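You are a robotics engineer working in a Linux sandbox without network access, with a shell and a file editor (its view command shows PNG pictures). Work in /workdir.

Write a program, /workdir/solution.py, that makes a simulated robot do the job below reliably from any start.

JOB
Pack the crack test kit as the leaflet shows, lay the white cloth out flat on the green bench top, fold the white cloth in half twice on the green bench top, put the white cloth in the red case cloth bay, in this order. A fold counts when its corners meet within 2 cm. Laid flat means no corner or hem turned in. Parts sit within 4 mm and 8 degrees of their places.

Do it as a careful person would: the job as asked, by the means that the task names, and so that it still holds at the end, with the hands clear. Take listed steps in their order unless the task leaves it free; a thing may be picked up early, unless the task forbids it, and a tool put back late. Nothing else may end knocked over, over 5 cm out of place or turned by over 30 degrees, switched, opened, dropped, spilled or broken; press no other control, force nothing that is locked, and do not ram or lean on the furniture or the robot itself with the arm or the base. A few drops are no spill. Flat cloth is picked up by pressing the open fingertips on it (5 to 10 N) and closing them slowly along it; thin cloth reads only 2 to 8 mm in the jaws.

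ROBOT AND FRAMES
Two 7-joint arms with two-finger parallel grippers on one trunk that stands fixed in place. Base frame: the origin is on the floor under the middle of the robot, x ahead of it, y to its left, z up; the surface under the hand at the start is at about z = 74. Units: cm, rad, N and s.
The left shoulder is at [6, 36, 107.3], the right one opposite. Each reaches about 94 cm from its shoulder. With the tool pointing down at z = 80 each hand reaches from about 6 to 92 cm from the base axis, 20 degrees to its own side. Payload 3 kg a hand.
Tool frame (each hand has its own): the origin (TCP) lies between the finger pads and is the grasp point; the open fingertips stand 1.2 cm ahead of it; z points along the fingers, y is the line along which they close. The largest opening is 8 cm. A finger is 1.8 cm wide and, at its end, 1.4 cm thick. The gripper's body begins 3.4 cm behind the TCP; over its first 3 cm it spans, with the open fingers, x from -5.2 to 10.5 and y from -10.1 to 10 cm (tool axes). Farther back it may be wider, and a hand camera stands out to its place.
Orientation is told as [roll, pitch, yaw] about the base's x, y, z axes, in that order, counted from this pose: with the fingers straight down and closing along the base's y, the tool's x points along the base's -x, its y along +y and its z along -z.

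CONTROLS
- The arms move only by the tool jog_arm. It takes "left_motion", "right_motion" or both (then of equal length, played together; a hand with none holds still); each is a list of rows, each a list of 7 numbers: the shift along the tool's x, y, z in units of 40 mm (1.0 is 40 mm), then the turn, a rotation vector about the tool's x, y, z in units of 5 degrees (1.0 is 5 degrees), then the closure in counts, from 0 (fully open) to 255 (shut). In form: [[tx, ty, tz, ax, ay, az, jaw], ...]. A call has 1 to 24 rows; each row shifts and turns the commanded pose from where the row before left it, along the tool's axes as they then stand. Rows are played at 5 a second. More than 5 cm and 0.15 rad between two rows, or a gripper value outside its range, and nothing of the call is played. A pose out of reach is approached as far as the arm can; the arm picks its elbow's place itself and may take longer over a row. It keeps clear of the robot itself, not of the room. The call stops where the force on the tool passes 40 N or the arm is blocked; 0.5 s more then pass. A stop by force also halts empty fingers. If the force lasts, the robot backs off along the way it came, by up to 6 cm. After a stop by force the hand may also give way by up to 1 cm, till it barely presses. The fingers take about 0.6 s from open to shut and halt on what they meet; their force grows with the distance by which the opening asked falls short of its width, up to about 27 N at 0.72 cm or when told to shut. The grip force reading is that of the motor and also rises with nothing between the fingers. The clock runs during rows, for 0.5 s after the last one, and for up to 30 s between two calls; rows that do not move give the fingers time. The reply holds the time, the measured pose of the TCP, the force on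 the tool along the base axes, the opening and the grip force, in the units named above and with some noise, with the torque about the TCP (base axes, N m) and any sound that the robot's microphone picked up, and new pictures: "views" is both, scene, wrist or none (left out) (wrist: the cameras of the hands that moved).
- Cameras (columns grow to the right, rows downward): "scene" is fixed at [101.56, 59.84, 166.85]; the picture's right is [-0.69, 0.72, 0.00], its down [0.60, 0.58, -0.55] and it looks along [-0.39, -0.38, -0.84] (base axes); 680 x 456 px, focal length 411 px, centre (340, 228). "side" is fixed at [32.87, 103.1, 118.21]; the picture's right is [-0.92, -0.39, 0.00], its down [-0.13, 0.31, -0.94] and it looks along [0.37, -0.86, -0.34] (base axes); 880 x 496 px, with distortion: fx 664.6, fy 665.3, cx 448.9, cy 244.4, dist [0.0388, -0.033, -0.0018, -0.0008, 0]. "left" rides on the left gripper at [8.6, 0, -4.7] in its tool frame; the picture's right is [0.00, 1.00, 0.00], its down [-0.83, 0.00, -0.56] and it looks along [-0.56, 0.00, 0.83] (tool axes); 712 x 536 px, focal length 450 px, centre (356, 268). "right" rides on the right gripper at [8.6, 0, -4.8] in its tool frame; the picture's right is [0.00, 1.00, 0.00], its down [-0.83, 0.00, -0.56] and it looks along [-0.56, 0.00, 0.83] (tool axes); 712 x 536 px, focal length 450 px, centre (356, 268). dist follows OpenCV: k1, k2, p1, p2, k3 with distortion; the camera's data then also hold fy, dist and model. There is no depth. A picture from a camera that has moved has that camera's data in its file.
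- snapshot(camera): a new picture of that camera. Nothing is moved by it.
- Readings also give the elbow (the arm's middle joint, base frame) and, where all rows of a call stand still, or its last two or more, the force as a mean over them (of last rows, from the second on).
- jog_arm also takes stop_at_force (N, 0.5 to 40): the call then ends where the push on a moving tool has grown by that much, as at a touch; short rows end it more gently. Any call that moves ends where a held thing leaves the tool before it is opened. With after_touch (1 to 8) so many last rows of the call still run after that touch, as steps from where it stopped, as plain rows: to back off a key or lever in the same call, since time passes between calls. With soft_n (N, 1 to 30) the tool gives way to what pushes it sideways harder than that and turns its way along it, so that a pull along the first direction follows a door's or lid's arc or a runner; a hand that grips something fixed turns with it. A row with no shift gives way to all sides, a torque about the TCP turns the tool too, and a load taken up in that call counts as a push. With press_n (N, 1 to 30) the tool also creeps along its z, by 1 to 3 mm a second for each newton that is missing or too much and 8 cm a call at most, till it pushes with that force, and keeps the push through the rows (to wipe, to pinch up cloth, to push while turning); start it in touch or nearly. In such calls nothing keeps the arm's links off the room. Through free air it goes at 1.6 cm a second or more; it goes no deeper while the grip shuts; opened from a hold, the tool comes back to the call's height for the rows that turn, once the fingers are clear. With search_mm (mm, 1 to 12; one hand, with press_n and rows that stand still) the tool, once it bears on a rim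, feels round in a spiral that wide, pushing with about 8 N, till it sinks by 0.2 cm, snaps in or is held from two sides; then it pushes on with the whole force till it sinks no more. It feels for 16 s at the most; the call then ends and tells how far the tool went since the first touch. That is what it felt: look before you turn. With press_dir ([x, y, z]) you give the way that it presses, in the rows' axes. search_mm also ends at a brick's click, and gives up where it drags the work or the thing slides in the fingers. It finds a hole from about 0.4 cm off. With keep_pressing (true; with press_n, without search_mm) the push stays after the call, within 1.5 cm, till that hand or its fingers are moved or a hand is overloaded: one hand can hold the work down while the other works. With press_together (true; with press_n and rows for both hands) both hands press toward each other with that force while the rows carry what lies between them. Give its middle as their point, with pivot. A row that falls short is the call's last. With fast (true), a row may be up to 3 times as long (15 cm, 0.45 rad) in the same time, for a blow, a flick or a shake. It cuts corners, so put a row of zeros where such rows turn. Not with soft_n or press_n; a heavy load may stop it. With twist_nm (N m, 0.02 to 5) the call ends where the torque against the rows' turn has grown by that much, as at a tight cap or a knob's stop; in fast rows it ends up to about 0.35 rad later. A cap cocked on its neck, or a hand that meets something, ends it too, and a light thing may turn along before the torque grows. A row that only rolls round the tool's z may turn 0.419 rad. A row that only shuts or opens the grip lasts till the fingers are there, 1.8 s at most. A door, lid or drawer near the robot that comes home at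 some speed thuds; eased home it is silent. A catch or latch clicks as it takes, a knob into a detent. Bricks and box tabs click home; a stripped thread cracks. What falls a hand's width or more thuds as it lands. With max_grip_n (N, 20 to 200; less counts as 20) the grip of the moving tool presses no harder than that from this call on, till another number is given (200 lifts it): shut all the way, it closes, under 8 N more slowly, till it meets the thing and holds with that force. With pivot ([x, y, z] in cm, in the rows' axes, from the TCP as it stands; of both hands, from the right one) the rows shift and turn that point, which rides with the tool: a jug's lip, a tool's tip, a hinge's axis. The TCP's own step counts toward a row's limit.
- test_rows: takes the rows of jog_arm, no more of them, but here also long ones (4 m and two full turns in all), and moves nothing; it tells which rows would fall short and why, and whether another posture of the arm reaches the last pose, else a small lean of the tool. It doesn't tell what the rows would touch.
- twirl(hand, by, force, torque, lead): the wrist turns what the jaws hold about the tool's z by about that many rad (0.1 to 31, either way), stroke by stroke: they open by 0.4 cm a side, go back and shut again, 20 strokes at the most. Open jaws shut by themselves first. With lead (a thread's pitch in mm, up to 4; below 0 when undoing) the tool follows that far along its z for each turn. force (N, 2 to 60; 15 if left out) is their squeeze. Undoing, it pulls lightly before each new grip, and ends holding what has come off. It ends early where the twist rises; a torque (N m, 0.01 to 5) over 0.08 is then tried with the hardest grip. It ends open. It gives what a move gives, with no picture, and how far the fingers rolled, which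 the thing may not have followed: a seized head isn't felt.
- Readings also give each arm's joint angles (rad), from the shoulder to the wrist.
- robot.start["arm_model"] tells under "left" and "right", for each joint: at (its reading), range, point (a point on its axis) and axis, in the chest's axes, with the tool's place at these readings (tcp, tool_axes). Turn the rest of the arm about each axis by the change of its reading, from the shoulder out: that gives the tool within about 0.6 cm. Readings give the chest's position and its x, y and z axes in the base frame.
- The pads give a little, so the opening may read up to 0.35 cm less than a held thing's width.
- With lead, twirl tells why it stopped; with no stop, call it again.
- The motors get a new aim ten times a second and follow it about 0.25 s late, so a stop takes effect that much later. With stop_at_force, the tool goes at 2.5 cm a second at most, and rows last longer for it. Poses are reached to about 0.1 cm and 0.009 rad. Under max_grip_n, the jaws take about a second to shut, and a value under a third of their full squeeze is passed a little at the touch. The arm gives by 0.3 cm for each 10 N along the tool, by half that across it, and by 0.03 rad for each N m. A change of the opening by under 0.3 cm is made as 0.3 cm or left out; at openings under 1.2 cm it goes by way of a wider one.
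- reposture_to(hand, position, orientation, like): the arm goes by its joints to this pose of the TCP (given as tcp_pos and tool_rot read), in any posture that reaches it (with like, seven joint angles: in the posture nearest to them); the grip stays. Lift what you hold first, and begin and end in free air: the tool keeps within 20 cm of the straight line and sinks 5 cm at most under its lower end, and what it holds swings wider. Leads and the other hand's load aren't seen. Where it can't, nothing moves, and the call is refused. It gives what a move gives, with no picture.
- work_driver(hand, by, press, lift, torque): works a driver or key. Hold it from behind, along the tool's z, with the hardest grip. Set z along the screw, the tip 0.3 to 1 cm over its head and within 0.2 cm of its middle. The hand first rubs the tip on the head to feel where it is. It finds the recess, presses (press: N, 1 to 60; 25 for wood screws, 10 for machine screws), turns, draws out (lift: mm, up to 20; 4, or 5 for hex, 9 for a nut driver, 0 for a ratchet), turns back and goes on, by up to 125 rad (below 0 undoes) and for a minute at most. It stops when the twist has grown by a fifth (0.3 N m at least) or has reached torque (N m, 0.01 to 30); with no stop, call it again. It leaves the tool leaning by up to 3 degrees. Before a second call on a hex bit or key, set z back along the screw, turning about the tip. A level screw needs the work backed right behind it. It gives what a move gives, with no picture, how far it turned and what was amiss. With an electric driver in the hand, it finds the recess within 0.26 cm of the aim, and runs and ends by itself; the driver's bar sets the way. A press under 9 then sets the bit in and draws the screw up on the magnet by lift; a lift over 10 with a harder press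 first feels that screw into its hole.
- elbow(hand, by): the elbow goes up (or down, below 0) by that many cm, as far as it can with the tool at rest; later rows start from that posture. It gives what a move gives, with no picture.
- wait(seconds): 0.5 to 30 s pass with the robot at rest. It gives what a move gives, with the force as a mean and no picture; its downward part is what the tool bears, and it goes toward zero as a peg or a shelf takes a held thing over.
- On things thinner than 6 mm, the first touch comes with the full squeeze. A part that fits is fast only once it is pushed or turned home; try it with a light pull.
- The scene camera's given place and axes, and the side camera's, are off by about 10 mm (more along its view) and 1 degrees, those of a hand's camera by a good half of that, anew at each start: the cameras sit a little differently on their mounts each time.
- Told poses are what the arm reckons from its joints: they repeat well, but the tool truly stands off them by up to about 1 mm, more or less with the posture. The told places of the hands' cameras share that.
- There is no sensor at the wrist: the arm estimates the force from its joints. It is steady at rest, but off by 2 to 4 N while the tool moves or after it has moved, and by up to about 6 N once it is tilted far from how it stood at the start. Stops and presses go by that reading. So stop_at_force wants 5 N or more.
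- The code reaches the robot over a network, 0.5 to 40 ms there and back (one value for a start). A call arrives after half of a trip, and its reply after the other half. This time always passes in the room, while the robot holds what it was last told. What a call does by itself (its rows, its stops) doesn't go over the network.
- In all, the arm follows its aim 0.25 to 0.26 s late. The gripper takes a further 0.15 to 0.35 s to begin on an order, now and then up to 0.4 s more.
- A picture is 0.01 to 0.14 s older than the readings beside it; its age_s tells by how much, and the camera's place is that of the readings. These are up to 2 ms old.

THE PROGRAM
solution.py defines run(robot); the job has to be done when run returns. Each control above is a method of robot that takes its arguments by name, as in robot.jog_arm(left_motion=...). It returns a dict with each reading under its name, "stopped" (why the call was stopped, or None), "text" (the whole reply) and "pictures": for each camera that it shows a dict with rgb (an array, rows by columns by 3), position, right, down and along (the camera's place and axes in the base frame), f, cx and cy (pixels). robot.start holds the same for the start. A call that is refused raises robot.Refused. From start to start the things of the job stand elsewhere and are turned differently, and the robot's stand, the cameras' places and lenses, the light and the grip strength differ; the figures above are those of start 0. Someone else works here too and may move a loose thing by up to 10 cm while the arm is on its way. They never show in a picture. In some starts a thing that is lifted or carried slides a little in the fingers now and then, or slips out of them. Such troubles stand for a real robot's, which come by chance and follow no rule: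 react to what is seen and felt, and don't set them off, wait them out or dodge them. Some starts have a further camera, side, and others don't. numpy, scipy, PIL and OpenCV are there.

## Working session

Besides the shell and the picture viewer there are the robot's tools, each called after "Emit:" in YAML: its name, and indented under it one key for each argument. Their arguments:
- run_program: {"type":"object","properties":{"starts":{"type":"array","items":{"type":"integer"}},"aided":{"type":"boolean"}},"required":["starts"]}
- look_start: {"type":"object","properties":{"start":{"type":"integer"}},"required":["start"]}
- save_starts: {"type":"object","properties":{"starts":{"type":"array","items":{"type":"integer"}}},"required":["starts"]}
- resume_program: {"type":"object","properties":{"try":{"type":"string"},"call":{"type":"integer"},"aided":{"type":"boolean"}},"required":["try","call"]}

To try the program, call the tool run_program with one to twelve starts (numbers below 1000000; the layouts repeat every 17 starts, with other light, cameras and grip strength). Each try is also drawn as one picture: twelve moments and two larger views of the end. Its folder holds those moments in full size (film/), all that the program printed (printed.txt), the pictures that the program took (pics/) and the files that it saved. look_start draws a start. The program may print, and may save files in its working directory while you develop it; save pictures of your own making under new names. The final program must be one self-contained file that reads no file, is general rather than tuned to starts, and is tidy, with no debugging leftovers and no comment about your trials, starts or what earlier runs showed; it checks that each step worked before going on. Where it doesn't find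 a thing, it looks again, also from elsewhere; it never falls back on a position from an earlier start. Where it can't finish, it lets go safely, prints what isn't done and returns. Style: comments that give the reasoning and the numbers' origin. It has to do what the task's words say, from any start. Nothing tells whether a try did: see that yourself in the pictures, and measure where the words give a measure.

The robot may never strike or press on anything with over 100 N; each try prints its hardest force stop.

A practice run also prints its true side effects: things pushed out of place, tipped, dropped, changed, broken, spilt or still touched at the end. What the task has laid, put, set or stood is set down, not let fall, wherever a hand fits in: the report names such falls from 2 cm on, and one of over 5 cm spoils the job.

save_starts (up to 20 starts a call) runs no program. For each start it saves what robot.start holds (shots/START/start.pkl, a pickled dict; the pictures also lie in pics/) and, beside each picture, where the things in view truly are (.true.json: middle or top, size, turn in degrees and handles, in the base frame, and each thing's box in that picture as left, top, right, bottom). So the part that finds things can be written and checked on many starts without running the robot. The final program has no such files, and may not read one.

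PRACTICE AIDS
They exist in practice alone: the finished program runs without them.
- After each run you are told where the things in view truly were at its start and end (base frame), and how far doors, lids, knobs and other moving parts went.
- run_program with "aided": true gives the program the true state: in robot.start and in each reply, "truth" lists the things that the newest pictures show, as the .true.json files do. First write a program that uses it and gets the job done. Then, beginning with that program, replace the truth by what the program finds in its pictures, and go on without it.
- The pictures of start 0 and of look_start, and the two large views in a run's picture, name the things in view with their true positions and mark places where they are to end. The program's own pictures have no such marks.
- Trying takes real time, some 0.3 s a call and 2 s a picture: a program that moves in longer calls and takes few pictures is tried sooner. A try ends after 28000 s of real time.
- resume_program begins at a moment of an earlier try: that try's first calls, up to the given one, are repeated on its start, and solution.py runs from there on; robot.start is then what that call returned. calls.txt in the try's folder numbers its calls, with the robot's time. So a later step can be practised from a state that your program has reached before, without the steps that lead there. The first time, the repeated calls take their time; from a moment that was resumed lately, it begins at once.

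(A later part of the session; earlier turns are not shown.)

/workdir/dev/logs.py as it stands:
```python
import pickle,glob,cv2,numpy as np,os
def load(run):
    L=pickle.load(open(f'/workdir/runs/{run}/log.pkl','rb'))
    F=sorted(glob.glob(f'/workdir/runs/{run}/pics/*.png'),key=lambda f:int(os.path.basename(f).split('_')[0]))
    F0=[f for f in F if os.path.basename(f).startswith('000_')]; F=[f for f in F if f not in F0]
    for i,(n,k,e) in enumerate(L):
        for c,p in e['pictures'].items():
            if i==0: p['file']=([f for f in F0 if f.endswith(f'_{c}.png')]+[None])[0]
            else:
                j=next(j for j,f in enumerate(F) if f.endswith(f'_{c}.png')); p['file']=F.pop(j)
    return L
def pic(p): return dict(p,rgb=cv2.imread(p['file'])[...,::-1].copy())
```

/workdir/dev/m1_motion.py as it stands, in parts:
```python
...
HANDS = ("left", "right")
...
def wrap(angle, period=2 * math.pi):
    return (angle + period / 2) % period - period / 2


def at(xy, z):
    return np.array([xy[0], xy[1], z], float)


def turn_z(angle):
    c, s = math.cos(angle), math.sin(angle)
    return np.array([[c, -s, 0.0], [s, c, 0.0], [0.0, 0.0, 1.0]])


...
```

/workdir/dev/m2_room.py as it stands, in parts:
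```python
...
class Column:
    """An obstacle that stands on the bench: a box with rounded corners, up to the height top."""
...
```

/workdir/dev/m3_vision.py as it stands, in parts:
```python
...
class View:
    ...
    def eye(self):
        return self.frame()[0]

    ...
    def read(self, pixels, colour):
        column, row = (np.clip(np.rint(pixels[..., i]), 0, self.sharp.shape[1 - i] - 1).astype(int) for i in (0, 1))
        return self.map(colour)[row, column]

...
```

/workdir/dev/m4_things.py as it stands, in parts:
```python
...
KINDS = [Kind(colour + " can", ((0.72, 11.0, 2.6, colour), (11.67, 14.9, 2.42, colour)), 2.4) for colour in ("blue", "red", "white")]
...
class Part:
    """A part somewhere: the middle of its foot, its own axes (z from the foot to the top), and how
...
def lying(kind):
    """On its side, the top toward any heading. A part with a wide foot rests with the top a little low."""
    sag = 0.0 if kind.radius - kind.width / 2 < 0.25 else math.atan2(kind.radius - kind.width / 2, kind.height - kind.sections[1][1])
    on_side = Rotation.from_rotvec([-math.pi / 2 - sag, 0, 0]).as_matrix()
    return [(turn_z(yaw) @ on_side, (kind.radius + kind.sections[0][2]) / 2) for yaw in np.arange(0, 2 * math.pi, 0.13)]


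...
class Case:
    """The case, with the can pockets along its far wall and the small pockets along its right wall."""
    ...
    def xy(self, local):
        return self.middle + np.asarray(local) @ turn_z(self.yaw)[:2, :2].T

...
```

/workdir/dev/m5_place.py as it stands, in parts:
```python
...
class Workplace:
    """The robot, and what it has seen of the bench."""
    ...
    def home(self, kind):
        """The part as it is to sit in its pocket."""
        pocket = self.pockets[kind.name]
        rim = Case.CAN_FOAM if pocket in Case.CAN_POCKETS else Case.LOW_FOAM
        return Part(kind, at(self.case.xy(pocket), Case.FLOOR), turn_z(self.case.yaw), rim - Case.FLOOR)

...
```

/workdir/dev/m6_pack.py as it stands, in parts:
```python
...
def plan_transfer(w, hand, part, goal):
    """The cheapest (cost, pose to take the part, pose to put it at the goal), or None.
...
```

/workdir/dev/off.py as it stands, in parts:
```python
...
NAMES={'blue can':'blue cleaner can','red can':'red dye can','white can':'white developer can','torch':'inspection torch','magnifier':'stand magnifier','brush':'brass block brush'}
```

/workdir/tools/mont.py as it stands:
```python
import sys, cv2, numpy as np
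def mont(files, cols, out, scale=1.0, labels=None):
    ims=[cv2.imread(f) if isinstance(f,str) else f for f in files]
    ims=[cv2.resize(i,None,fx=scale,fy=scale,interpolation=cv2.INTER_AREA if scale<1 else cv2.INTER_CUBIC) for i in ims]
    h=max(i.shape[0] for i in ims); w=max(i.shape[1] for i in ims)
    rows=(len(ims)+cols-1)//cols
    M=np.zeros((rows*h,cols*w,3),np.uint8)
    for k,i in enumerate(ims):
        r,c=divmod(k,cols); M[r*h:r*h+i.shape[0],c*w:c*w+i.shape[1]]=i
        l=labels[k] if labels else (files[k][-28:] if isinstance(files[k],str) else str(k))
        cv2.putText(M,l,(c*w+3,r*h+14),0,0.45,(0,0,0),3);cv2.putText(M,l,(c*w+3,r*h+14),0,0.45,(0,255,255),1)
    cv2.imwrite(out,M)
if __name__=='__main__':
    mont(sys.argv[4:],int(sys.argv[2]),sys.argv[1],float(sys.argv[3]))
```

```bash
cd /workdir; cat > dev/o5.py <<'E'
exec(open('/workdir/dev/off.py').read())
import json
def fake(s):
    T={}
    for c in ('scene','left','right'):
        j=json.load(open(f'/workdir/shots/{s}/pics/000_{c}.true.json'))
        for t in (j if isinstance(j,list) else j.get('things',j)): T[t['name']]=t
    w=Workplace.__new__(Workplace); c=np.array(T['red case']['centre'][:2]); w.case=Case(c,0.); w.unknown=[]; w.near_edge=c[0]-21.3
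    w.pockets=dict(zip(('white can','red can','blue can'),Case.CAN_POCKETS),**Case.SMALL_POCKETS)
    m=np.array(T['test kit leaflet']['centre'][:2]) if 'test kit leaflet' in T else c+[30,-3]
    w.leaflet=[Column(m+[k*1.35,0],74+(k+1)*5.3,(9.65-k*1.35,21)) for k in range(5)]
    w.parts={k.name:Part(k,at(T[NAMES[k.name]]['centre'],74),turn_z(wrap(math.radians(T[NAMES[k.name]]['yaw']+90),math.pi))) for k in KINDS}
    return w,T
if __name__=='__main__':
  for s in range(17):
    w,T=fake(s); txt=''
    for k in KINDS:
        p=plan_transfer(w,'left',w.parts[k.name],w.home(k)); txt+=' | %.1f t%.2f d%.1f'%(p[0],p[1].tilt,74+k.height-p[1].p[2]) if p else ' | NONE'
        if not p or p[0]>5:
            spot=Part(k,at(w.case.xy((-2,-30)),74),np.eye(3)); txt+=str([(lambda q:q and round(q[0],1))(plan_transfer(w,h,w.parts[k.name],spot)) for h in HANDS])
        w.parts[k.name]=w.home(k)
    print(s,txt)
  w,T=fake(2)
  for k in KINDS:
    w.parts[k.name]=w.home(k)
  for k in KINDS[2:5]:
    txt=''
    for ax,h in lying(k)[::6]:
        p=Part(k,at(w.case.xy((0,-30)),74+h)-ax[:,2]*sum(k.sections[0][:2])/2,ax); spot=Part(k,at(w.case.xy((-2,-32)),74),np.eye(3))
        txt+=' '+'/'.join((lambda q:'%.1f'%q[0] if q else '-')(plan_transfer(w,h,p,spot)) for h in HANDS)
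    print(k.name,txt)
E
time python dev/o5.py
```

```text
0  | 0.2 t0.00 d2.4 | 0.3 t0.00 d2.4 | 0.2 t0.00 d2.4 | 1.1 t0.30 d2.4 | NONE[None, None] | 2.6 t-0.30 d1.7
1  | 0.2 t0.00 d2.4 | 0.2 t0.00 d2.4 | 0.1 t0.00 d2.4 | 0.8 t0.30 d2.4 | 3.4 t0.30 d1.1 | 1.1 t0.00 d1.7
2  | 0.2 t0.00 d2.4 | 0.3 t0.00 d2.4 | 0.2 t0.00 d2.4 | 0.7 t0.30 d2.4 | 3.1 t-0.30 d1.1 | 1.0 t0.00 d1.7
3  | 0.3 t0.00 d2.4 | 0.3 t0.00 d2.4 | 0.1 t0.00 d2.4 | 0.8 t0.30 d2.4 | 1.6 t0.30 d1.1 | 0.5 t0.00 d1.7
4  | 0.3 t0.00 d2.4 | 0.2 t0.00 d2.4 | 0.2 t0.00 d2.4 | 0.7 t0.30 d2.4 | 3.1 t-0.30 d1.1 | 1.0 t0.00 d1.7
5  | 0.2 t0.00 d2.4 | 0.3 t0.00 d2.4 | 0.2 t0.00 d2.4 | 0.7 t0.30 d2.4 | 3.1 t-0.30 d1.1 | 0.3 t0.00 d1.7
6  | 0.2 t0.00 d2.4 | 0.2 t0.00 d2.4 | 0.3 t0.00 d2.4 | 0.7 t0.30 d2.4 | 2.5 t0.45 d1.1 | 0.8 t0.00 d1.7
7  | 0.2 t0.00 d2.4 | 0.3 t0.00 d2.4 | 0.2 t0.00 d2.4 | 0.7 t0.30 d2.4 | 1.6 t0.30 d1.1 | 1.0 t0.00 d1.7
8  | 0.2 t0.00 d2.4 | 0.5 t0.00 d2.4 | 0.2 t0.00 d2.4 | 0.7 t0.30 d2.4 | 1.3 t0.45 d1.1 | 0.5 t0.00 d1.7
9  | 0.2 t0.00 d2.4 | 1.3 t0.00 d2.4 | 0.3 t0.00 d2.4 | NONE[None, None] | 2.3 t0.45 d1.1 | 0.2 t0.00 d1.7
10  | 0.6 t0.00 d2.4 | 0.2 t0.00 d2.4 | 0.1 t0.00 d2.4 | 0.8 t0.30 d2.4 | 1.5 t0.30 d1.1 | 0.4 t0.00 d1.7
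11  | 0.2 t0.00 d2.4 | 1.5 t0.45 d2.3 | 0.1 t0.00 d2.4 | 0.9 t0.30 d2.4 | 1.5 t0.30 d1.1 | 9.7 t0.15 d1.7[np.float64(9.7), np.float64(1.1)]
12  | 0.2 t0.00 d2.4 | 0.3 t0.00 d2.4 | 0.3 t0.00 d2.4 | NONE[None, None] | 3.1 t0.45 d1.1 | 0.4 t0.00 d1.7
13  | 0.3 t0.00 d2.4 | 0.1 t0.00 d2.4 | 1.3 t0.30 d2.4 | 0.8 t0.30 d2.4 | 1.5 t0.30 d1.1 | 0.7 t0.00 d1.7
14  | 0.2 t0.00 d2.4 | 0.3 t0.00 d2.4 | 0.2 t0.00 d2.4 | 0.8 t0.30 d2.4 | 3.9 t0.15 d1.1 | 2.3 t-0.30 d1.7
15  | 0.2 t0.00 d2.4 | 0.3 t0.00 d2.4 | 1.0 t0.30 d2.4 | 0.9 t0.30 d2.4 | 3.9 t0.15 d1.1 | 0.4 t0.00 d1.7
16  | 0.2 t0.00 d2.4 | 0.3 t0.00 d2.4 | 0.9 t0.15 d2.4 | 0.8 t0.30 d2.4 | 1.4 t0.45 d1.1 | 1.8 t-0.30 d1.7
white can  4.0/2.7 4.4/2.8 -/- 2.6/4.4 2.2/4.1 3.1/3.1 3.1/2.9 4.1/3.3 4.2/2.9
torch  4.1/2.4 7.7/2.6 -/- 2.6/7.7 2.3/4.1 2.3/3.2 2.7/2.8 3.2/2.4 4.1/2.4
magnifier  -/2.2 -/2.6 -/- 2.6/- 2.2/- 2.2/3.1 2.6/2.6 3.0/2.2 -/2.2
real	0m31.359s
user	0m31.119s
sys	0m0.115s
```

Emit:
run_program:
  starts: [17,21,22,26,27,28,29,31,32,33,19,23]
  aided: true

```text
start 17: the program ran to its end; ended at 261 s after 140 calls; force stops 0; side effects: none; picture: runs/044_start17/film.png
truly, at the start (base frame, cm): blue cleaner can middle [62.3, -3.9, 81.5], turned 177.0 degrees; red dye can middle [53.9, 6.2, 81.5], turned 50.0 degrees; white developer can middle [69.1, 4.5, 81.5], turned 162.0 degrees; inspection torch middle [83.4, 5.4, 79.6], turned -112.0 degrees; stand magnifier middle [79.1, 14.3, 76.3], turned 12.0 degrees; brass block brush middle [61.7, 12.3, 76.0], turned 2.0 degrees; white cloth middle [64.5, -20.3, 74.6], its own corners [[53.1, -20.0, 74.2], [47.1, -36.6, 74.1], [78.0, -23.4, 74.1], [82.1, -2.6, 74.1]], 54% lying open; green bench top top [70.5, 5.0, 74.0], turned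 -90.0 degrees; red case cloth bay top [55.9, 38.8, 74.4], turned -90.0 degrees; red case middle [60.5, 35.0, 76.4], turned -90.0 degrees
truly, at the end (base frame, cm): blue cleaner can middle [72.6, 45.4, 81.9], turned 176.0 degrees; red dye can middle [72.6, 36.0, 81.9], turned 50.0 degrees; white developer can middle [72.6, 26.4, 81.9], turned 151.0 degrees; inspection torch middle [64.6, 23.6, 80.0], turned -102.0 degrees; stand magnifier middle [58.4, 23.7, 76.7], turned -56.0 degrees; brass block brush middle [49.7, 23.6, 76.4], turned -91.0 degrees; white cloth middle [64.5, -20.3, 74.6], its own corners [[53.1, -20.0, 74.2], [47.1, -36.6, 74.1], [78.0, -23.4, 74.1], [82.1, -2.6, 74.1]], 54% lying open; green bench top top [70.5, 5.0, 74.0], turned -90.0 degrees; red case cloth bay top [55.9, 38.9, 74.4], turned -90.0 degrees
packed at 245.0

start 21: the program ran to its end; ended at 351 s after 186 calls; force stops 0; side effects: none; picture: runs/044_start21/film.png
truly, at the start (base frame, cm): blue cleaner can middle [42.8, -0.1, 81.5], turned 172.0 degrees; red dye can middle [51.5, 7.1, 81.5], turned 2.0 degrees; white developer can middle [62.9, 5.4, 81.5], turned 22.0 degrees; inspection torch middle [75.2, 5.0, 79.6], turned -5.0 degrees; stand magnifier middle [64.2, -1.6, 76.3], turned -1.0 degrees; brass block brush middle [52.8, -4.5, 76.0], turned -30.0 degrees; white cloth middle [62.6, -30.4, 74.6], its own corners [[51.7, -26.7, 74.2], [41.2, -40.9, 74.1], [74.6, -37.3, 74.1], [84.5, -18.4, 74.1]], 54% lying open; green bench top top [65.5, 0.0, 74.0], turned -90.0 degrees; red case cloth bay top [50.9, 33.8, 74.4], turned -90.0 degrees; red case middle [55.5, 30.0, 76.4], turned -90.0 degrees; test kit leaflet middle [86.5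, 30.5, 87.3], turned -93.0 degrees
truly, at the end (base frame, cm): blue cleaner can middle [67.5, 40.4, 81.9], turned 174.0 degrees; red dye can middle [67.6, 30.9, 81.9], turned 1.0 degrees; white developer can middle [67.6, 21.4, 81.9], turned 17.0 degrees; inspection torch middle [59.8, 18.7, 80.0], turned -5.0 degrees; stand magnifier middle [53.6, 18.6, 76.7], turned -1.0 degrees; brass block brush middle [53.0, -4.4, 76.0], turned -29.0 degrees; white cloth middle [62.6, -30.4, 74.6], its own corners [[51.7, -26.7, 74.2], [41.2, -40.9, 74.1], [74.6, -37.3, 74.1], [84.5, -18.4, 74.1]], 54% lying open; green bench top top [65.5, 0.0, 74.0], turned -90.0 degrees; red case cloth bay top [50.9, 33.9, 74.4], turned -90.0 degrees
packed at 335.3

start 22: the program ran to its end; ended at 227 s after 130 calls; force stops 0; side effects: none; picture: runs/044_start22/film.png
truly, at the start (base frame, cm): blue cleaner can middle [61.9, 8.2, 81.5], turned 164.0 degrees; red dye can middle [66.8, -1.0, 81.5], turned 25.0 degrees; white developer can middle [44.6, 1.7, 81.5], turned 43.0 degrees; inspection torch middle [54.7, 10.8, 79.6], turned -81.0 degrees; stand magnifier middle [38.5, 15.0, 76.3], turned -17.0 degrees; brass block brush middle [46.7, 11.2, 76.0], turned 71.0 degrees; white cloth middle [59.8, -27.9, 74.6], its own corners [[48.9, -24.7, 74.2], [38.7, -38.7, 74.1], [72.0, -34.5, 74.1], [81.5, -15.5, 74.1]], 53% lying open; green bench top top [65.5, 5.0, 74.0], turned -90.0 degrees; red case cloth bay top [50.9, 38.8, 74.4], turned -90.0 degrees; red case middle [55.5, 35.0, 76.4], turned -90.0 degrees; test kit leaflet middle [85.0, 34.4, 87.3], turned -89.0 degrees
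truly, at the end (base frame, cm): blue cleaner can middle [67.5, 45.6, 81.9], turned 165.0 degrees; red dye can middle [67.6, 35.9, 81.9], turned 24.0 degrees; white developer can middle [67.6, 26.5, 81.9], turned 43.0 degrees; inspection torch middle [59.8, 23.6, 80.0], turned -81.0 degrees; stand magnifier middle [53.5, 23.6, 76.7], turned -97.0 degrees; brass block brush middle [46.7, 11.2, 76.0], turned 71.0 degrees; white cloth middle [59.8, -27.9, 74.6], its own corners [[48.9, -24.7, 74.2], [38.7, -38.7, 74.1], [72.0, -34.5, 74.1], [81.5, -15.5, 74.1]], 53% lying open; green bench top top [65.5, 5.0, 74.0], turned -90.0 degrees; red case cloth bay top [50.9, 38.8, 74.4], turned -90.0 degrees; red case middle [55.5, 35.0, 76.4], turned -90.0 degrees
ile "solution.py", line 1093, in pack
    pack_part(w, kind, loose)
    ~~~~~~~~~^^^^^^^^^^^^^^^^
  File "solution.py", line 1080, in pack_part
    w.find_parts(loose)
    ~~~~~~~~~~~~^^^^^^^
  File "solution.py", line 859, in find_parts
    raise Unfinished("not to be seen: " + ", ".join(kind.name for kind in kinds if kind.name not in self.parts))
<run_path>.Unfinished: not to be seen: magnifier

start 26: the program ran to its end; ended at 270 s after 166 calls; force stops 0; side effects: none; picture: runs/044_start26/film.png
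truly, at the start (base frame, cm): blue cleaner can middle [61.4, 10.8, 81.5], turned 91.0 degrees; red dye can middle [79.9, 11.9, 81.5], turned 121.0 degrees; white developer can middle [71.2, 11.0, 81.5], turned 120.0 degrees; inspection torch middle [88.5, 1.8, 79.6], turned -67.0 degrees; stand magnifier middle [67.5, 3.4, 76.3], turned 27.0 degrees; brass block brush middle [48.7, 9.9, 76.0], turned -102.0 degrees; white cloth middle [62.0, -27.2, 74.6], its own corners [[50.7, -25.7, 74.2], [43.2, -41.7, 74.1], [75.2, -31.6, 74.1], [81.2, -11.2, 74.1]], 54% lying open; green bench top top [70.5, 5.0, 74.0], turned -90.0 degrees; red case cloth bay top [55.9, 38.8, 74.4], turned -90.0 degrees; red case middle [60.5, 35.0, 76.4], turned -90.0 degrees
truly, at the end (base frame, cm): blue cleaner can middle [72.6, 45.5, 81.9], turned 88.0 degrees; red dye can middle [72.5, 36.0, 81.9], turned 98.0 degrees; white developer can middle [72.6, 26.4, 81.9], turned 118.0 degrees; inspection torch middle [64.7, 23.7, 80.0], turned -55.0 degrees; stand magnifier middle [58.6, 23.6, 76.7], turned 27.0 degrees; brass block brush middle [48.7, 9.9, 76.0], turned -102.0 degrees; white cloth middle [62.0, -27.2, 74.6], its own corners [[50.7, -25.7, 74.2], [43.2, -41.7, 74.1], [75.2, -31.6, 74.1], [81.2, -11.2, 74.1]], 54% lying open; green bench top top [70.5, 5.0, 74.0], turned -90.0 degrees; red case cloth bay top [55.9, 38.8, 74.4], turned -90.0 degrees; red case middle [60.5, 35.0, 76.4], turned -90.0 degrees
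ile "solution.py", line 1093, in pack
    pack_part(w, kind, loose)
    ~~~~~~~~~^^^^^^^^^^^^^^^^
  File "solution.py", line 1080, in pack_part
    w.find_parts(loose)
    ~~~~~~~~~~~~^^^^^^^
  File "solution.py", line 859, in find_parts
    raise Unfinished("not to be seen: " + ", ".join(kind.name for kind in kinds if kind.name not in self.parts))
<run_path>.Unfinished: not to be seen: magnifier

start 27: the program ran to its end; ended at 233 s after 142 calls; force stops 0; side effects: none; picture: runs/044_start27/film.png
truly, at the start (base frame, cm): blue cleaner can middle [46.1, -1.8, 81.5], turned 44.0 degrees; red dye can middle [36.8, -11.2, 81.5], turned -18.0 degrees; white developer can middle [59.7, 1.7, 81.5], turned 50.0 degrees; inspection torch middle [45.9, 5.9, 79.6], turned 58.0 degrees; stand magnifier middle [54.5, -10.5, 76.3], turned 14.0 degrees; brass block brush middle [35.8, 2.9, 76.0], turned 47.0 degrees; white cloth middle [57.4, -35.6, 74.6], its own corners [[47.4, -29.9, 74.2], [34.4, -41.8, 74.1], [68.0, -44.5, 74.1], [81.2, -28.0, 74.1]], 54% lying open; green bench top top [60.5, -5.0, 74.0], turned -90.0 degrees; red case cloth bay top [45.9, 28.8, 74.4], turned -90.0 degrees; red case middle [50.5, 25.0, 76.4], turned -90.0 degrees; test kit leaflet middle [80.9, 36.3, 87.3], turned -90.0 degrees
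truly, at the end (base frame, cm): blue cleaner can middle [62.6, 35.6, 81.9], turned 20.0 degrees; red dye can middle [62.6, 25.9, 81.9], turned -18.0 degrees; white developer can middle [62.6, 16.5, 81.9], turned 50.0 degrees; inspection torch middle [54.8, 13.6, 80.0], turned 70.0 degrees; stand magnifier middle [48.6, 13.6, 76.7], turned 16.0 degrees; brass block brush middle [39.7, 13.6, 76.4], turned 90.0 degrees; white cloth middle [57.4, -35.6, 74.6], its own corners [[47.4, -29.9, 74.2], [34.4, -41.8, 74.1], [68.0, -44.5, 74.1], [81.2, -28.0, 74.1]], 54% lying open; green bench top top [60.5, -5.0, 74.0], turned -90.0 degrees; red case cloth bay top [45.9, 28.8, 74.4], turned -90.0 degrees
packed at 218.5

start 28: the program ran to its end; ended at 208 s after 127 calls; force stops 0; side effects: none; picture: runs/044_start28/film.png
truly, at the start (base frame, cm): blue cleaner can middle [53.0, -1.3, 81.5], turned 112.0 degrees; red dye can middle [74.9, -15.7, 81.5], turned 174.0 degrees; white developer can middle [67.5, -6.1, 81.5], turned 19.0 degrees; inspection torch middle [44.6, -13.0, 79.6], turned 113.0 degrees; stand magnifier middle [54.1, -12.1, 76.3], turned 167.0 degrees; brass block brush middle [75.2, -3.6, 76.0], turned 17.0 degrees; white cloth middle [65.3, -37.2, 74.6], its own corners [[54.1, -34.5, 74.2], [44.9, -49.4, 74.2], [77.9, -43.1, 74.1], [86.2, -23.5, 74.1]], 54% lying open; green bench top top [70.5, -10.0, 74.0], turned -90.0 degrees; red case cloth bay top [55.9, 23.8, 74.4], turned -90.0 degrees; red case middle [60.5, 20.0, 76.4], turned -90.0 degrees
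truly, at the end (base frame, cm): blue cleaner can middle [72.4, 30.4, 81.9], turned 114.0 degrees; red dye can middle [72.4, 20.9, 81.9], turned -140.0 degrees; white developer can middle [72.5, 11.4, 81.9], turned 16.0 degrees; inspection torch middle [64.7, 8.6, 80.0], turned 147.0 degrees; stand magnifier middle [58.4, 8.5, 76.7], turned 169.0 degrees; brass block brush middle [75.2, -3.6, 76.0], turned 17.0 degrees; white cloth middle [65.3, -37.2, 74.6], its own corners [[54.1, -34.5, 74.2], [44.9, -49.4, 74.2], [77.9, -43.1, 74.1], [86.2, -23.5, 74.1]], 54% lying open; green bench top top [70.5, -10.0, 74.0], turned -90.0 degrees; red case cloth bay top [55.8, 23.8, 74.4], turned -90.0 degrees
153, in run
    try: go(LOG)
         ~~^^^^^
  File "solution.py", line 1162, in run
    pack(w); print('packed at', LOG.t)
    ~~~~^^^
  File "solution.py", line 1093, in pack
    pack_part(w, kind, loose)
    ~~~~~~~~~^^^^^^^^^^^^^^^^
  File "solution.py", line 1071, in pack_part
    raise Unfinished(f"no hand can get at the {kind.name}")
<run_path>.Unfinished: no hand can get at the magnifier

start 29: the program ran to its end; ended at 281 s after 167 calls; force stops 0; side effects: none; picture: runs/044_start29/film.png
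truly, at the start (base frame, cm): blue cleaner can middle [54.0, -1.4, 81.5], turned -66.0 degrees; red dye can middle [54.6, 13.9, 81.5], turned -123.0 degrees; white developer can middle [75.8, 12.4, 81.5], turned -15.0 degrees; inspection torch middle [85.8, 9.1, 79.6], turned 121.0 degrees; stand magnifier middle [64.3, 3.7, 76.3], turned -21.0 degrees; brass block brush middle [55.1, 5.8, 76.0], turned 104.0 degrees; white cloth middle [61.6, -25.0, 74.6], its own corners [[50.8, -21.2, 74.2], [40.0, -35.1, 74.1], [73.5, -32.0, 74.1], [83.8, -13.5, 74.1]], 54% lying open; green bench top top [70.5, 5.0, 74.0], turned -90.0 degrees; red case cloth bay top [55.9, 38.8, 74.4], turned -90.0 degrees; red case middle [60.5, 35.0, 76.4], turned -90.0 degrees; test kit leaflet middle [89.0, 47.8, 87.3], turned -88.0 degrees
truly, at the end (base frame, cm): blue cleaner can middle [72.4, 45.6, 81.9], turned -73.0 degrees; red dye can middle [72.5, 35.9, 81.9], turned -130.0 degrees; white developer can middle [72.5, 26.4, 81.9], turned -8.0 degrees; inspection torch middle [64.8, 23.7, 80.0], turned 121.0 degrees; stand magnifier middle [58.5, 23.7, 76.7], turned 25.0 degrees; brass block brush middle [55.1, 5.8, 76.0], turned 104.0 degrees; white cloth middle [61.6, -25.0, 74.6], its own corners [[50.8, -21.2, 74.2], [40.0, -35.1, 74.1], [73.5, -32.0, 74.1], [83.8, -13.5, 74.1]], 54% lying open; green bench top top [70.5, 5.0, 74.0], turned -90.0 degrees; red case cloth bay top [55.9, 38.9, 74.4], turned -90.0 degrees; red case middle [60.5, 35.0, 76.4], turned -90.0 degrees
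ile "solution.py", line 1093, in pack
    pack_part(w, kind, loose)
    ~~~~~~~~~^^^^^^^^^^^^^^^^
  File "solution.py", line 1080, in pack_part
    w.find_parts(loose)
    ~~~~~~~~~~~~^^^^^^^
  File "solution.py", line 859, in find_parts
    raise Unfinished("not to be seen: " + ", ".join(kind.name for kind in kinds if kind.name not in self.parts))
<run_path>.Unfinished: not to be seen: magnifier

start 31: the program ran to its end; ended at 259 s after 146 calls; force stops 0; side effects: none; picture: runs/044_start31/film.png
truly, at the start (base frame, cm): blue cleaner can middle [47.8, 9.8, 81.5], turned -33.0 degrees; red dye can middle [28.6, -4.8, 81.5], turned 111.0 degrees; white developer can middle [57.6, 8.9, 81.5], turned 161.0 degrees; inspection torch middle [46.4, -5.0, 79.6], turned -57.0 degrees; stand magnifier middle [31.2, 6.5, 76.3], turned 35.0 degrees; brass block brush middle [38.3, 2.7, 76.0], turned -9.0 degrees; white cloth middle [51.3, -22.9, 74.6], its own corners [[40.0, -21.6, 74.2], [32.4, -37.3, 74.1], [64.5, -27.2, 74.1], [70.5, -6.8, 74.1]], 54% lying open; green bench top top [55.5, 5.0, 74.0], turned -90.0 degrees; red case cloth bay top [40.9, 38.8, 74.4], turned -90.0 degrees; test kit leaflet middle [74.3, 44.5, 87.3], turned -91.0 degrees; red case middle [45.5, 35.0, 76.4], turned -90.0 degrees
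truly, at the end (base frame, cm): blue cleaner can middle [57.6, 45.4, 81.9], turned -12.0 degrees; red dye can middle [57.5, 36.0, 81.9], turned 113.0 degrees; white developer can middle [57.5, 26.4, 81.9], turned 160.0 degrees; inspection torch middle [49.8, 23.6, 80.0], turned -34.0 degrees; stand magnifier middle [43.6, 23.6, 76.7], turned 40.0 degrees; brass block brush middle [38.3, 2.7, 76.0], turned -9.0 degrees; white cloth middle [51.3, -22.9, 74.6], its own corners [[40.0, -21.6, 74.2], [32.4, -37.3, 74.1], [64.5, -27.2, 74.1], [70.5, -6.8, 74.1]], 54% lying open; green bench top top [55.5, 5.0, 74.0], turned -90.0 degrees; red case cloth bay top [40.9, 38.8, 74.4], turned -90.0 degrees; red case middle [45.5, 35.0, 76.4], turned -90.0 degrees
ile "solution.py", line 1093, in pack
    pack_part(w, kind, loose)
    ~~~~~~~~~^^^^^^^^^^^^^^^^
  File "solution.py", line 1080, in pack_part
    w.find_parts(loose)
    ~~~~~~~~~~~~^^^^^^^
  File "solution.py", line 859, in find_parts
    raise Unfinished("not to be seen: " + ", ".join(kind.name for kind in kinds if kind.name not in self.parts))
<run_path>.Unfinished: not to be seen: magnifier

start 32: the program ran to its end; ended at 232 s after 137 calls; force stops 0; side effects: none; picture: runs/044_start32/film.png
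truly, at the start (base frame, cm): blue cleaner can middle [51.5, 18.0, 81.5], turned -11.0 degrees; red dye can middle [56.6, 4.2, 81.5], turned 56.0 degrees; white developer can middle [76.7, 16.5, 81.5], turned 130.0 degrees; inspection torch middle [65.5, 19.1, 79.6], turned 94.0 degrees; stand magnifier middle [48.1, 8.2, 76.3], turned 114.0 degrees; brass block brush middle [70.7, 7.7, 76.0], turned -67.0 degrees; white cloth middle [60.2, -17.9, 74.6], its own corners [[48.9, -16.2, 74.2], [41.0, -32.0, 74.1], [73.3, -22.6, 74.1], [79.7, -2.3, 74.1]], 53% lying open; green bench top top [65.5, 10.0, 74.0], turned -90.0 degrees; red case cloth bay top [50.9, 43.8, 74.4], turned -90.0 degrees; red case middle [55.5, 40.0, 76.4], turned -90.0 degrees
truly, at the end (base frame, cm): blue cleaner can middle [67.6, 50.5, 81.9], turned -11.0 degrees; red dye can middle [67.5, 41.0, 81.9], turned 57.0 degrees; white developer can middle [67.5, 31.4, 81.9], turned 130.0 degrees; inspection torch middle [65.3, 19.3, 79.6], turned 95.0 degrees; stand magnifier middle [53.6, 28.6, 76.7], turned 114.0 degrees; brass block brush middle [70.7, 7.7, 76.0], turned -67.0 degrees; white cloth middle [60.2, -17.9, 74.6], its own corners [[48.9, -16.2, 74.2], [41.0, -32.0, 74.1], [73.3, -22.6, 74.1], [79.7, -2.3, 74.1]], 53% lying open; green bench top top [65.5, 10.0, 74.0], turned -90.0 degrees; red case cloth bay top [50.9, 43.8, 74.4], turned -90.0 degrees; red case middle [55.5, 40.0, 76.4], turned -90.0 degrees
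ile "solution.py", line 1093, in pack
    pack_part(w, kind, loose)
    ~~~~~~~~~^^^^^^^^^^^^^^^^
  File "solution.py", line 1080, in pack_part
    w.find_parts(loose)
    ~~~~~~~~~~~~^^^^^^^
  File "solution.py", line 859, in find_parts
    raise Unfinished("not to be seen: " + ", ".join(kind.name for kind in kinds if kind.name not in self.parts))
<run_path>.Unfinished: not to be seen: magnifier

start 33: the program ran to its end; ended at 222 s after 135 calls; force stops 0; side effects: none; picture: runs/044_start33/film.png
truly, at the start (base frame, cm): blue cleaner can middle [46.8, -1.9, 81.5], turned 161.0 degrees; red dye can middle [62.2, 6.4, 81.5], turned 62.0 degrees; white developer can middle [79.2, -1.1, 81.5], turned -156.0 degrees; inspection torch middle [54.9, -10.1, 79.6], turned 177.0 degrees; stand magnifier middle [70.6, -8.3, 76.3], turned -158.0 degrees; brass block brush middle [73.1, 8.8, 76.0], turned -126.0 degrees; white cloth middle [63.9, -31.1, 74.6], its own corners [[52.7, -28.3, 74.2], [43.5, -43.4, 74.1], [76.5, -37.0, 74.1], [84.8, -17.4, 74.1]], 54% lying open; green bench top top [70.5, 0.0, 74.0], turned -90.0 degrees; red case cloth bay top [55.9, 33.8, 74.4], turned -90.0 degrees; red case middle [60.5, 30.0, 76.4], turned -90.0 degrees; test kit leaflet middle [91.0, 38.6, 87.3], turned -89.0 degrees
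truly, at the end (base frame, cm): blue cleaner can middle [72.5, 40.4, 81.9], turned 160.0 degrees; red dye can middle [72.5, 30.9, 81.9], turned 62.0 degrees; white developer can middle [72.6, 21.5, 81.9], turned -100.0 degrees; inspection torch middle [64.7, 18.7, 80.0], turned -160.0 degrees; stand magnifier middle [58.6, 18.6, 76.7], turned -146.0 degrees; brass block brush middle [49.7, 18.6, 76.4], turned -90.0 degrees; white cloth middle [63.9, -31.1, 74.6], its own corners [[52.7, -28.3, 74.2], [43.5, -43.4, 74.1], [76.5, -37.0, 74.1], [84.8, -17.4, 74.1]], 54% lying open; green bench top top [70.5, 0.0, 74.0], turned -90.0 degrees; red case cloth bay top [55.9, 33.8, 74.4], turned -90.0 degrees
packed at 206.8

start 19: the program ran to its end; ended at 226 s after 128 calls; force stops 0; side effects: none; picture: runs/044_start19/film.png
truly, at the start (base frame, cm): blue cleaner can middle [62.7, -0.9, 81.5], turned 39.0 degrees; red dye can middle [53.6, 5.8, 81.5], turned -50.0 degrees; white developer can middle [44.2, 0.7, 81.5], turned -156.0 degrees; inspection torch middle [71.4, 9.2, 79.6], turned 99.0 degrees; stand magnifier middle [55.2, -7.4, 76.3], turned -77.0 degrees; brass block brush middle [42.8, -10.8, 76.0], turned -20.0 degrees; white cloth middle [60.1, -25.0, 74.6], its own corners [[48.9, -22.8, 74.2], [40.4, -38.3, 74.1], [73.2, -30.1, 74.1], [80.2, -10.2, 74.1]], 54% lying open; green bench top top [65.5, 0.0, 74.0], turned -90.0 degrees; red case cloth bay top [50.9, 33.8, 74.4], turned -90.0 degrees; red case middle [55.5, 30.0, 76.4], turned -90.0 degrees; test kit leaflet middle [86.1, 32.7, 87.3], turned -89.0 degrees
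truly, at the end (base frame, cm): blue cleaner can middle [67.6, 40.4, 81.9], turned 39.0 degrees; red dye can middle [67.4, 30.9, 81.9], turned -74.0 degrees; white developer can middle [67.5, 21.5, 81.9], turned -157.0 degrees; inspection torch middle [59.7, 18.6, 80.0], turned 110.0 degrees; stand magnifier middle [53.5, 18.7, 76.7], turned -111.0 degrees; brass block brush middle [42.8, -10.8, 76.0], turned -20.0 degrees; white cloth middle [60.1, -25.0, 74.6], its own corners [[48.9, -22.8, 74.2], [40.4, -38.3, 74.1], [73.2, -30.1, 74.1], [80.2, -10.2, 74.1]], 54% lying open; green bench top top [65.5, 0.0, 74.0], turned -90.0 degrees; red case cloth bay top [50.9, 33.8, 74.4], turned -90.0 degrees; red case middle [55.5, 30.0, 76.4], turned -90.0 degrees
ile "solution.py", line 1093, in pack
    pack_part(w, kind, loose)
    ~~~~~~~~~^^^^^^^^^^^^^^^^
  File "solution.py", line 1080, in pack_part
    w.find_parts(loose)
    ~~~~~~~~~~~~^^^^^^^
  File "solution.py", line 859, in find_parts
    raise Unfinished("not to be seen: " + ", ".join(kind.name for kind in kinds if kind.name not in self.parts))
<run_path>.Unfinished: not to be seen: magnifier

start 23: the program ran to its end; ended at 227 s after 114 calls; force stops 0; side effects: kit loupe is still touched; picture: runs/044_start23/film.png
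truly, at the start (base frame, cm): blue cleaner can middle [54.0, 9.9, 81.5], turned -49.0 degrees; red dye can middle [42.7, 7.0, 81.5], turned -95.0 degrees; white developer can middle [77.5, 7.0, 81.5], turned 131.0 degrees; inspection torch middle [63.5, 9.3, 79.6], turned -114.0 degrees; stand magnifier middle [58.0, 0.5, 76.3], turned 123.0 degrees; brass block brush middle [49.6, -3.9, 76.0], turned -47.0 degrees; white cloth middle [62.0, -27.8, 74.6], its own corners [[50.6, -28.3, 74.2], [45.9, -45.3, 74.1], [75.9, -29.8, 74.1], [78.2, -8.7, 74.1]], 54% lying open; green bench top top [70.5, 5.0, 74.0], turned -90.0 degrees; red case cloth bay top [55.9, 38.8, 74.4], turned -90.0 degrees; red case middle [60.5, 35.0, 76.4], turned -90.0 degrees
truly, at the end (base frame, cm): blue cleaner can middle [72.6, 45.4, 81.9], turned -49.0 degrees; red dye can middle [72.6, 35.9, 81.9], turned -96.0 degrees; white developer can middle [72.6, 26.5, 81.9], turned 129.0 degrees; inspection torch middle [64.8, 23.7, 80.0], turned -114.0 degrees; stand magnifier middle [57.4, 24.0, 78.7], turned 118.0 degrees; brass block brush middle [49.6, -3.9, 76.0], turned -47.0 degrees; white cloth middle [62.0, -27.8, 74.6], its own corners [[50.6, -28.3, 74.2], [45.9, -45.3, 74.1], [75.9, -29.8, 74.1], [78.2, -8.7, 74.1]], 54% lying open; green bench top top [70.5, 5.0, 74.0], turned -90.0 degrees; red case cloth bay top [55.9, 38.8, 74.4], turned -90.0 degrees; red case middle [60.5, 35.0, 76.4], turned -90.0 degrees; test kit leaflet middle [91.6, 41.2, 87.3], turned -92.0 degrees
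 in pack_part
    done = transfer(w, hand, part, goal, *plan[1:])
  File "solution.py", line 1139, in g
    r = f(*a, **k); LOG.note(name, short([x for x in a if short(x) != '-']) if args else '', '->', short(r)); return r
  File "solution.py", line 1051, in transfer
    raise Unfinished(f"the {kind.name} does not go into its place")
<run_path>.Unfinished: the magnifier does not go into its place
```

```bash
cd /workdir; for s in 23; do echo == $s; grep -n "" runs/044_start$s/notes.txt | tail -32 | head -18 | cut -c1-230; done; echo == 32; grep -A16 "torch\[6[45]" runs/044_start32/notes.txt | sed -n '1,200p' | grep -v search_part | tail -42 | head -24 | cut -c1-200; echo == 21; tail -22 runs/044_start21/notes.txt | cut -c1-200
```

```text
== 23
52:[90 158s] transfer  -> True
53:[92 161s] plan_transfer  -> (2.47 P[58.3, 1.0, 77.4] y-0.30 t0.45 r0.00 g4.6 P[58.4, 23.7, 78.1] y-0.50 t0.45 r0.00 g3.8)
54:[99 171s] find_in_fingers (magnifier[57.93, 0.6, 77.08] 0.10) -> (magnifier[58.08, 0.65, 76.63] 0.86)
55:[99 171s] take  -> (magnifier[58.08, 0.65, 76.63] -)
56:[101 175s] find_in_fingers (magnifier[58.44, 23.63, 79.5] 0.15) -> (magnifier[58.06, 23.82, 78.88] 0.70)
57:[101 175s] Case.fitted  -> (case[60.45, 35.09] -0.001 0.94)
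58:[103 180s] STOP stopped in row 10 (left hand): the force on the tool changed by as much as was asked; the commanded pose now lies on the row's line, as far along as the tool got
59:[104 197s] lower_into  -> False
60:[106 199s] find_in_fingers (magnifier[58.34, 23.56, 79.01] 0.15) -> (magnifier[58.13, 23.86, 76.53] 0.44)
61:[108 202s] find_in_fingers (magnifier[58.48, 23.77, 79.38] 0.15) -> (magnifier[59.98, 23.05, 80.6] up[-0.56, 0.19, 0.81] 0.43)
62:[110 204s] find_in_fingers (magnifier[58.51, 23.71, 79.31] up[-0.56, 0.19, 0.81] 0.15) -> (magnifier[58.26, 23.73, 79.23] up[-0.52, 0.2, 0.83] 0.35)
63:[110 204s] Case.fitted  -> (case[60.46, 35.06] -0.001 0.99)
64:[113 210s] STOP stopped in row 5 (left hand): the force on the tool changed by as much as was asked; the commanded pose now lies on the row's line, as far along as the tool got
65:[114 227s] lower_into  -> False
66:[114 227s] Traceback (most recent call last):
67:  File "solution.py", line 1153, in run
68:    try: go(LOG)
69:         ~~^^^^^
== 32
[30 66s] search_leaflet  -> ((- - - - -) 0.68)
[30 66s] search_near_edge  -> (34.30 0.97)
[30 66s] mounts [ 0.03 -0.07  0.43  0.01 -0.01 -0.  ] [ 0.21 -0.47  1.93 -0.    0.   -0.  ]
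[30 66s] plan_transfer  -> (0.18 P[51.6, 18.0, 86.5] y-0.30 t0.00 r0.00 g6.4 P[67.6, 50.5, 86.9] y-0.30 t0.00 r0.00 g5.6)
[37 83s] find_in_fingers (blue can[51.55, 18.08, 77.01] 0.10) -> (blue can[51.51, 18.18, 77.01] 0.96)
[37 83s] take  -> (blue can[51.51, 18.18, 77.01] -)
[39 86s] find_in_fingers (blue can[67.69, 50.54, 80.99] 0.15) -> (blue can[67.63, 50.56, 80.96] 0.99)
[39 86s] Case.fitted  -> (case[55.63, 40.04] -0.000 1.00)
[41 92s] lower_into  -> True
[44 94s] is_at  -> True
[44 94s] transfer  -> True
[46 98s] plan_transfer  -> (0.28 P[56.7, 4.2, 86.5] y-0.70 t0.00 r0.00 g6.4 P[67.6, 41.0, 86.9] y-0.70 t0.00 r0.00 g5.6)
[53 106s] find_in_fingers (red can[56.76, 4.23, 77.02] 0.10) -> (red can[56.72, 4.26, 77.01] 0.99)
[53 106s] take  -> (red can[56.72, 4.26, 77.01] -)
[55 110s] find_in_fingers (red can[67.65, 41.1, 80.93] 0.15) -> (red can[67.62, 41.11, 80.98] 0.81)
[55 110s] Case.fitted  -> (case[55.6, 40.08] 0.000 1.00)
--
[89 156s] find_in_fingers (torch[65.55, 19.19, 77.0] 0.10) -> (torch[65.37, 19.41, 74.83] 0.98)
[90 159s] STOP stopped in row 6 (left hand): the force on the tool changed by as much as was asked; the commanded pose now lies on the row's line, as far along as the tool got
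[92 161s] take  -> None
[92 161s] transfer  -> False
[96 166s] is_at  -> True
[98 169s] plan_transfer  -> (3.90 P[48.7, 8.1, 77.4] y-0.70 t0.15 r0.00 g4.6 P[53.6, 28.7, 77.9] y-0.70 t0.15 r0.00 g3.8)
[105 178s] find_in_fingers (magnifier[48.2, 8.36, 77.01] 0.10) -> (magnifier[48.25, 8.58, 77.2] 1.00)
== 21
[133 264s] take  -> None
[133 264s] transfer  -> False
[137 270s] is_at  -> False
[143 279s] search_part (brush (- - -) arr (([[1.0, -0.0, 0.0], [0.0, 1.0, 0.0], [0.0, 0.0, 1.0]] 2.96) ([[0.99, -0.17, 0.0], [0.17, 0.99, 0.0], [0.0, 0.0, 1.0]] 2.96) ([[0.94, -0.33, 0.0], [0.33, 0.94
[143 279s] plan_transfer  -> (0.97 P[52.9, -4.6, 76.3] y1.06 t0.00 r0.00 g4.1 P[44.9, 18.5, 77.8] y0.00 t0.00 r0.00 g3.3)
[150 290s] find_in_fingers (brush[52.79, -4.58, 76.96]y1.05 0.10) -> (brush[53.11, -4.09, 74.22]y1.06 up[0.0, 0.07, 1.0] 0.48)
[153 297s] take  -> None
[153 297s] transfer  -> False
[157 303s] is_at  -> False
[163 312s] search_part (brush (- - -) arr (([[1.0, -0.0, 0.0], [0.0, 1.0, 0.0], [0.0, 0.0, 1.0]] 2.96) ([[0.99, -0.17, 0.0], [0.17, 0.99, 0.0], [0.0, 0.0, 1.0]] 2.96) ([[0.94, -0.33, 0.0], [0.33, 0.94
[163 312s] plan_transfer  -> (0.98 P[53.0, -4.6, 76.3] y1.06 t0.00 r0.00 g4.1 P[44.9, 18.5, 77.8] y0.00 t0.00 r0.00 g3.3)
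[170 323s] find_in_fingers (brush[52.92, -4.31, 76.81]y1.06 0.10) -> (brush[53.54, -3.37, 73.58]y1.06 0.42)
[173 329s] take  -> None
[173 329s] transfer  -> False
[177 335s] is_at  -> True
[181 342s] is_at  -> True
[181 342s] is_at  -> True
[181 342s] is_at  -> True
[181 342s] is_at  -> False
[181 342s] is_at  -> False
[181 342s] is_at  -> False
[181 342s] [np.True_, np.True_, np.True_, np.False_, np.False_, np.False_]
```

```bash
cd /workdir; grep -H "STOP" runs/044*/notes.txt | sed 's/runs.044_start//; s/.notes.txt//' | grep -v "push on" | cut -c1-170 | awk '{k=$4" "$5" "$6" "$7" "$8; c[k]++} END{for(k in c) print c[k],k}'; grep -H "take  -> None\|transfer  -> False\|lower_into  -> False" runs/044*/notes.txt | grep -v plan_ | sed 's/runs.044_start//; s/.notes.txt//' | tr '\n' ';'
```

```text
9 stopped in row 18 (left
1 stopped in row 6 (left
6 stopped in row 10 (left
5 stopped in row 4 (left
2 stopped in row 5 (left
5 stopped in row 2 (left
5 stopped in row 17 (left
6 stopped in row 3 (left
19:[106 182s] transfer  -> False;21:[44 111s] lower_into  -> False;21:[52 135s] lower_into  -> False;21:[133 264s] take  -> None;21:[133 264s] transfer  -> False;21:[153 297s] take  -> None;21:[153 297s] transfer  -> False;21:[173 329s] take  -> None;21:[173 329s] transfer  -> False;22:[108 181s] transfer  -> False;23:[104 197s] lower_into  -> False;23:[114 227s] lower_into  -> False;26:[69 124s] take  -> None;26:[69 124s] transfer  -> False;26:[144 227s] transfer  -> False;27:[93 161s] take  -> None;27:[93 161s] transfer  -> False;28:[111 186s] transfer  -> False;29:[51 102s] take  -> None;29:[51 102s] transfer  -> False;29:[89 157s] take  -> None;29:[89 157s] transfer  -> False;29:[145 238s] transfer  -> False;31:[98 174s] take  -> None;31:[98 174s] transfer  -> False;31:[124 217s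] transfer  -> False;32:[92 161s] take  -> None;32:[92 161s] transfer  -> False;32:[115 192s] transfer  -> False;
```

```bash
cd /workdir; sh() { sed -n "/^\[$2 /,/^\[$3 /p" runs/044_start$1/notes.txt | grep -v "search_part\|is_at\|transfer  -> [TF]" | cut -c1-170 | sed 's/stopped in row/row/; s/(left hand): the force.*/force/'; }; echo 21; grep -v "search_part" runs/044_start21/notes.txt | sed -n '7,26p' | cut -c1-150| sed 's/(left hand): the force.*/force/'; echo; for s in 21 26 27 29 31; do echo == $s; grep -B3 "take  -> None" runs/044_start$s/notes.txt | grep "find_in\|plan_" | cut -c1-150; done
f() { ls runs/044_start$1/pics/$2_left.png; }; ls runs/044_start21/pics/ | grep png | tr '\n' ' ' | sed 's/_left.png//g'; ls runs/044_start23/pics/ | grep png | tr '\n' ' ' | sed 's/_left.png//g'
```

```text
21
[11 17s] calibrate  -> (case[55.62, 29.94] 0.003 1.00)
[11 17s] search_leaflet  -> ((- - - - -) 1.00)
[16 37s] Case.fitted  -> (case[55.96, 30.05] -0.007 1.00)
[16 37s] Case.fitted  -> (case[55.89, 30.46] -0.007 0.98)
[16 37s] calibrate  -> (case[55.62, 29.94] 0.003 0.93)
[30 66s] search_leaflet  -> ((- - - - -) 0.84)
[30 66s] search_near_edge  -> (34.30 0.96)
[30 66s] mounts [-0.33 -0.26  2.26  0.   -0.   -0.  ] [-0.69 -0.37 -0.45  0.    0.02 -0.  ]
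[30 66s] plan_transfer  -> (0.25 P[42.9, -0.2, 86.5] y-0.30 t0.00 r0.00 g6.4 P[67.6, 40.4, 86.9] y-0.30 t0.00 r0.00 g5.6)
[37 84s] find_in_fingers (blue can[42.84, -0.2, 76.96] 0.10) -> (blue can[42.79, -0.18, 76.75] 0.93)
[37 84s] take  -> (blue can[42.79, -0.18, 76.75] -)
[39 89s] find_in_fingers (blue can[67.66, 40.28, 80.99] 0.15) -> (blue can[67.73, 40.25, 80.95] 0.97)
[39 89s] Case.fitted  -> (case[55.7, 29.87] 0.001 0.99)
[43 94s] STOP stopped in row 5 force
[44 111s] lower_into  -> False
[46 113s] find_in_fingers (blue can[67.89, 40.45, 80.75] 0.15) -> (blue can[68.08, 40.37, 80.59] 0.93)
[46 113s] Case.fitted  -> (case[55.75, 29.86] 0.001 1.00)
[51 118s] STOP stopped in row 4 force
[52 135s] lower_into  -> False
[54 136s] find_in_fingers (blue can[67.51, 40.29, 80.46] 0.15) -> (blue can[67.95, 40.18, 80.3] 0.96)

== 21
[128 255s] plan_transfer  -> (0.97 P[52.9, -4.6, 76.3] y1.05 t0.00 r0.00 g4.1 P[44.9, 18.5, 77.8] y0.00 t0.00 r0.00 g3.3)
[143 279s] plan_transfer  -> (0.97 P[52.9, -4.6, 76.3] y1.06 t0.00 r0.00 g4.1 P[44.9, 18.5, 77.8] y0.00 t0.00 r0.00 g3.3)
[150 290s] find_in_fingers (brush[52.79, -4.58, 76.96]y1.05 0.10) -> (brush[53.11, -4.09, 74.22]y1.06 up[0.0, 0.07, 1.0] 0.48)
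[163 312s] plan_transfer  -> (0.98 P[53.0, -4.6, 76.3] y1.06 t0.00 r0.00 g4.1 P[44.9, 18.5, 77.8] y0.00 t0.00 r0.00 g3.3)
[170 323s] find_in_fingers (brush[52.92, -4.31, 76.81]y1.06 0.10) -> (brush[53.54, -3.37, 73.58]y1.06 0.42)
== 26
[59 111s] plan_transfer  -> (0.27 P[71.2, 11.0, 86.5] y-0.50 t0.00 r0.00 g6.4 P[72.6, 26.5, 86.9] y-0.70 t0.00 r0.00 g5.6)
[66 120s] find_in_fingers (white can[71.22, 11.04, 76.92] 0.10) -> (white can[71.13, 11.17, 74.23] 0.96)
== 27
[91 158s] plan_transfer  -> (1.51 P[54.6, -10.5, 77.4] y-0.90 t0.30 r0.00 g4.6 P[48.5, 13.6, 78.0] y-0.90 t0.30 r0.00 g3.8)
== 29
[41 89s] plan_transfer  -> (0.29 P[54.5, 14.0, 86.5] y-0.70 t0.00 r0.00 g6.4 P[72.5, 36.1, 86.9] y-0.70 t0.00 r0.00 g5.6)
[48 98s] find_in_fingers (red can[54.43, 14.08, 77.06] 0.10) -> (red can[54.49, 14.18, 73.98] 0.94)
[79 145s] plan_transfer  -> (0.28 P[75.6, 12.4, 86.5] y-0.70 t0.00 r0.00 g6.4 P[72.5, 26.6, 86.9] y-0.70 t0.00 r0.00 g5.6)
[86 153s] find_in_fingers (white can[75.71, 12.43, 77.05] 0.10) -> (white can[75.69, 12.61, 73.99] 0.98)
== 31
[96 171s] plan_transfer  -> (3.84 P[31.7, 6.1, 77.4] y-0.70 t0.15 r0.00 g4.6 P[43.5, 23.7, 77.9] y-0.70 t0.15 r0.00 g3.8)
000 000_right.png 000_scene.png 000_side.png 003 006 008 011 013 017_right.png 020_right.png 026 028 031 034 036 038 041 043 047 050 058 068 076 078 081 083 086 089 096 098 100 102 106 108 114 116 118 120 124 126 132 134 136 138 142 144 149 152 154 156 159 162 164 166 168 171 173 176 181 184 186 188 190 192 195 198 203 205 208 210 213_right.png 215_right.png 000 000_right.png 000_scene.png 000_side.png 003 006 008 011 013 018_right.png 020_right.png 026 028 031 034 036 040 042 050 052 055 057 061 063 071 073 076 078 081 084 092 094 097 099 102 105 110 113 115 117 121 123 130 132 134 
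```

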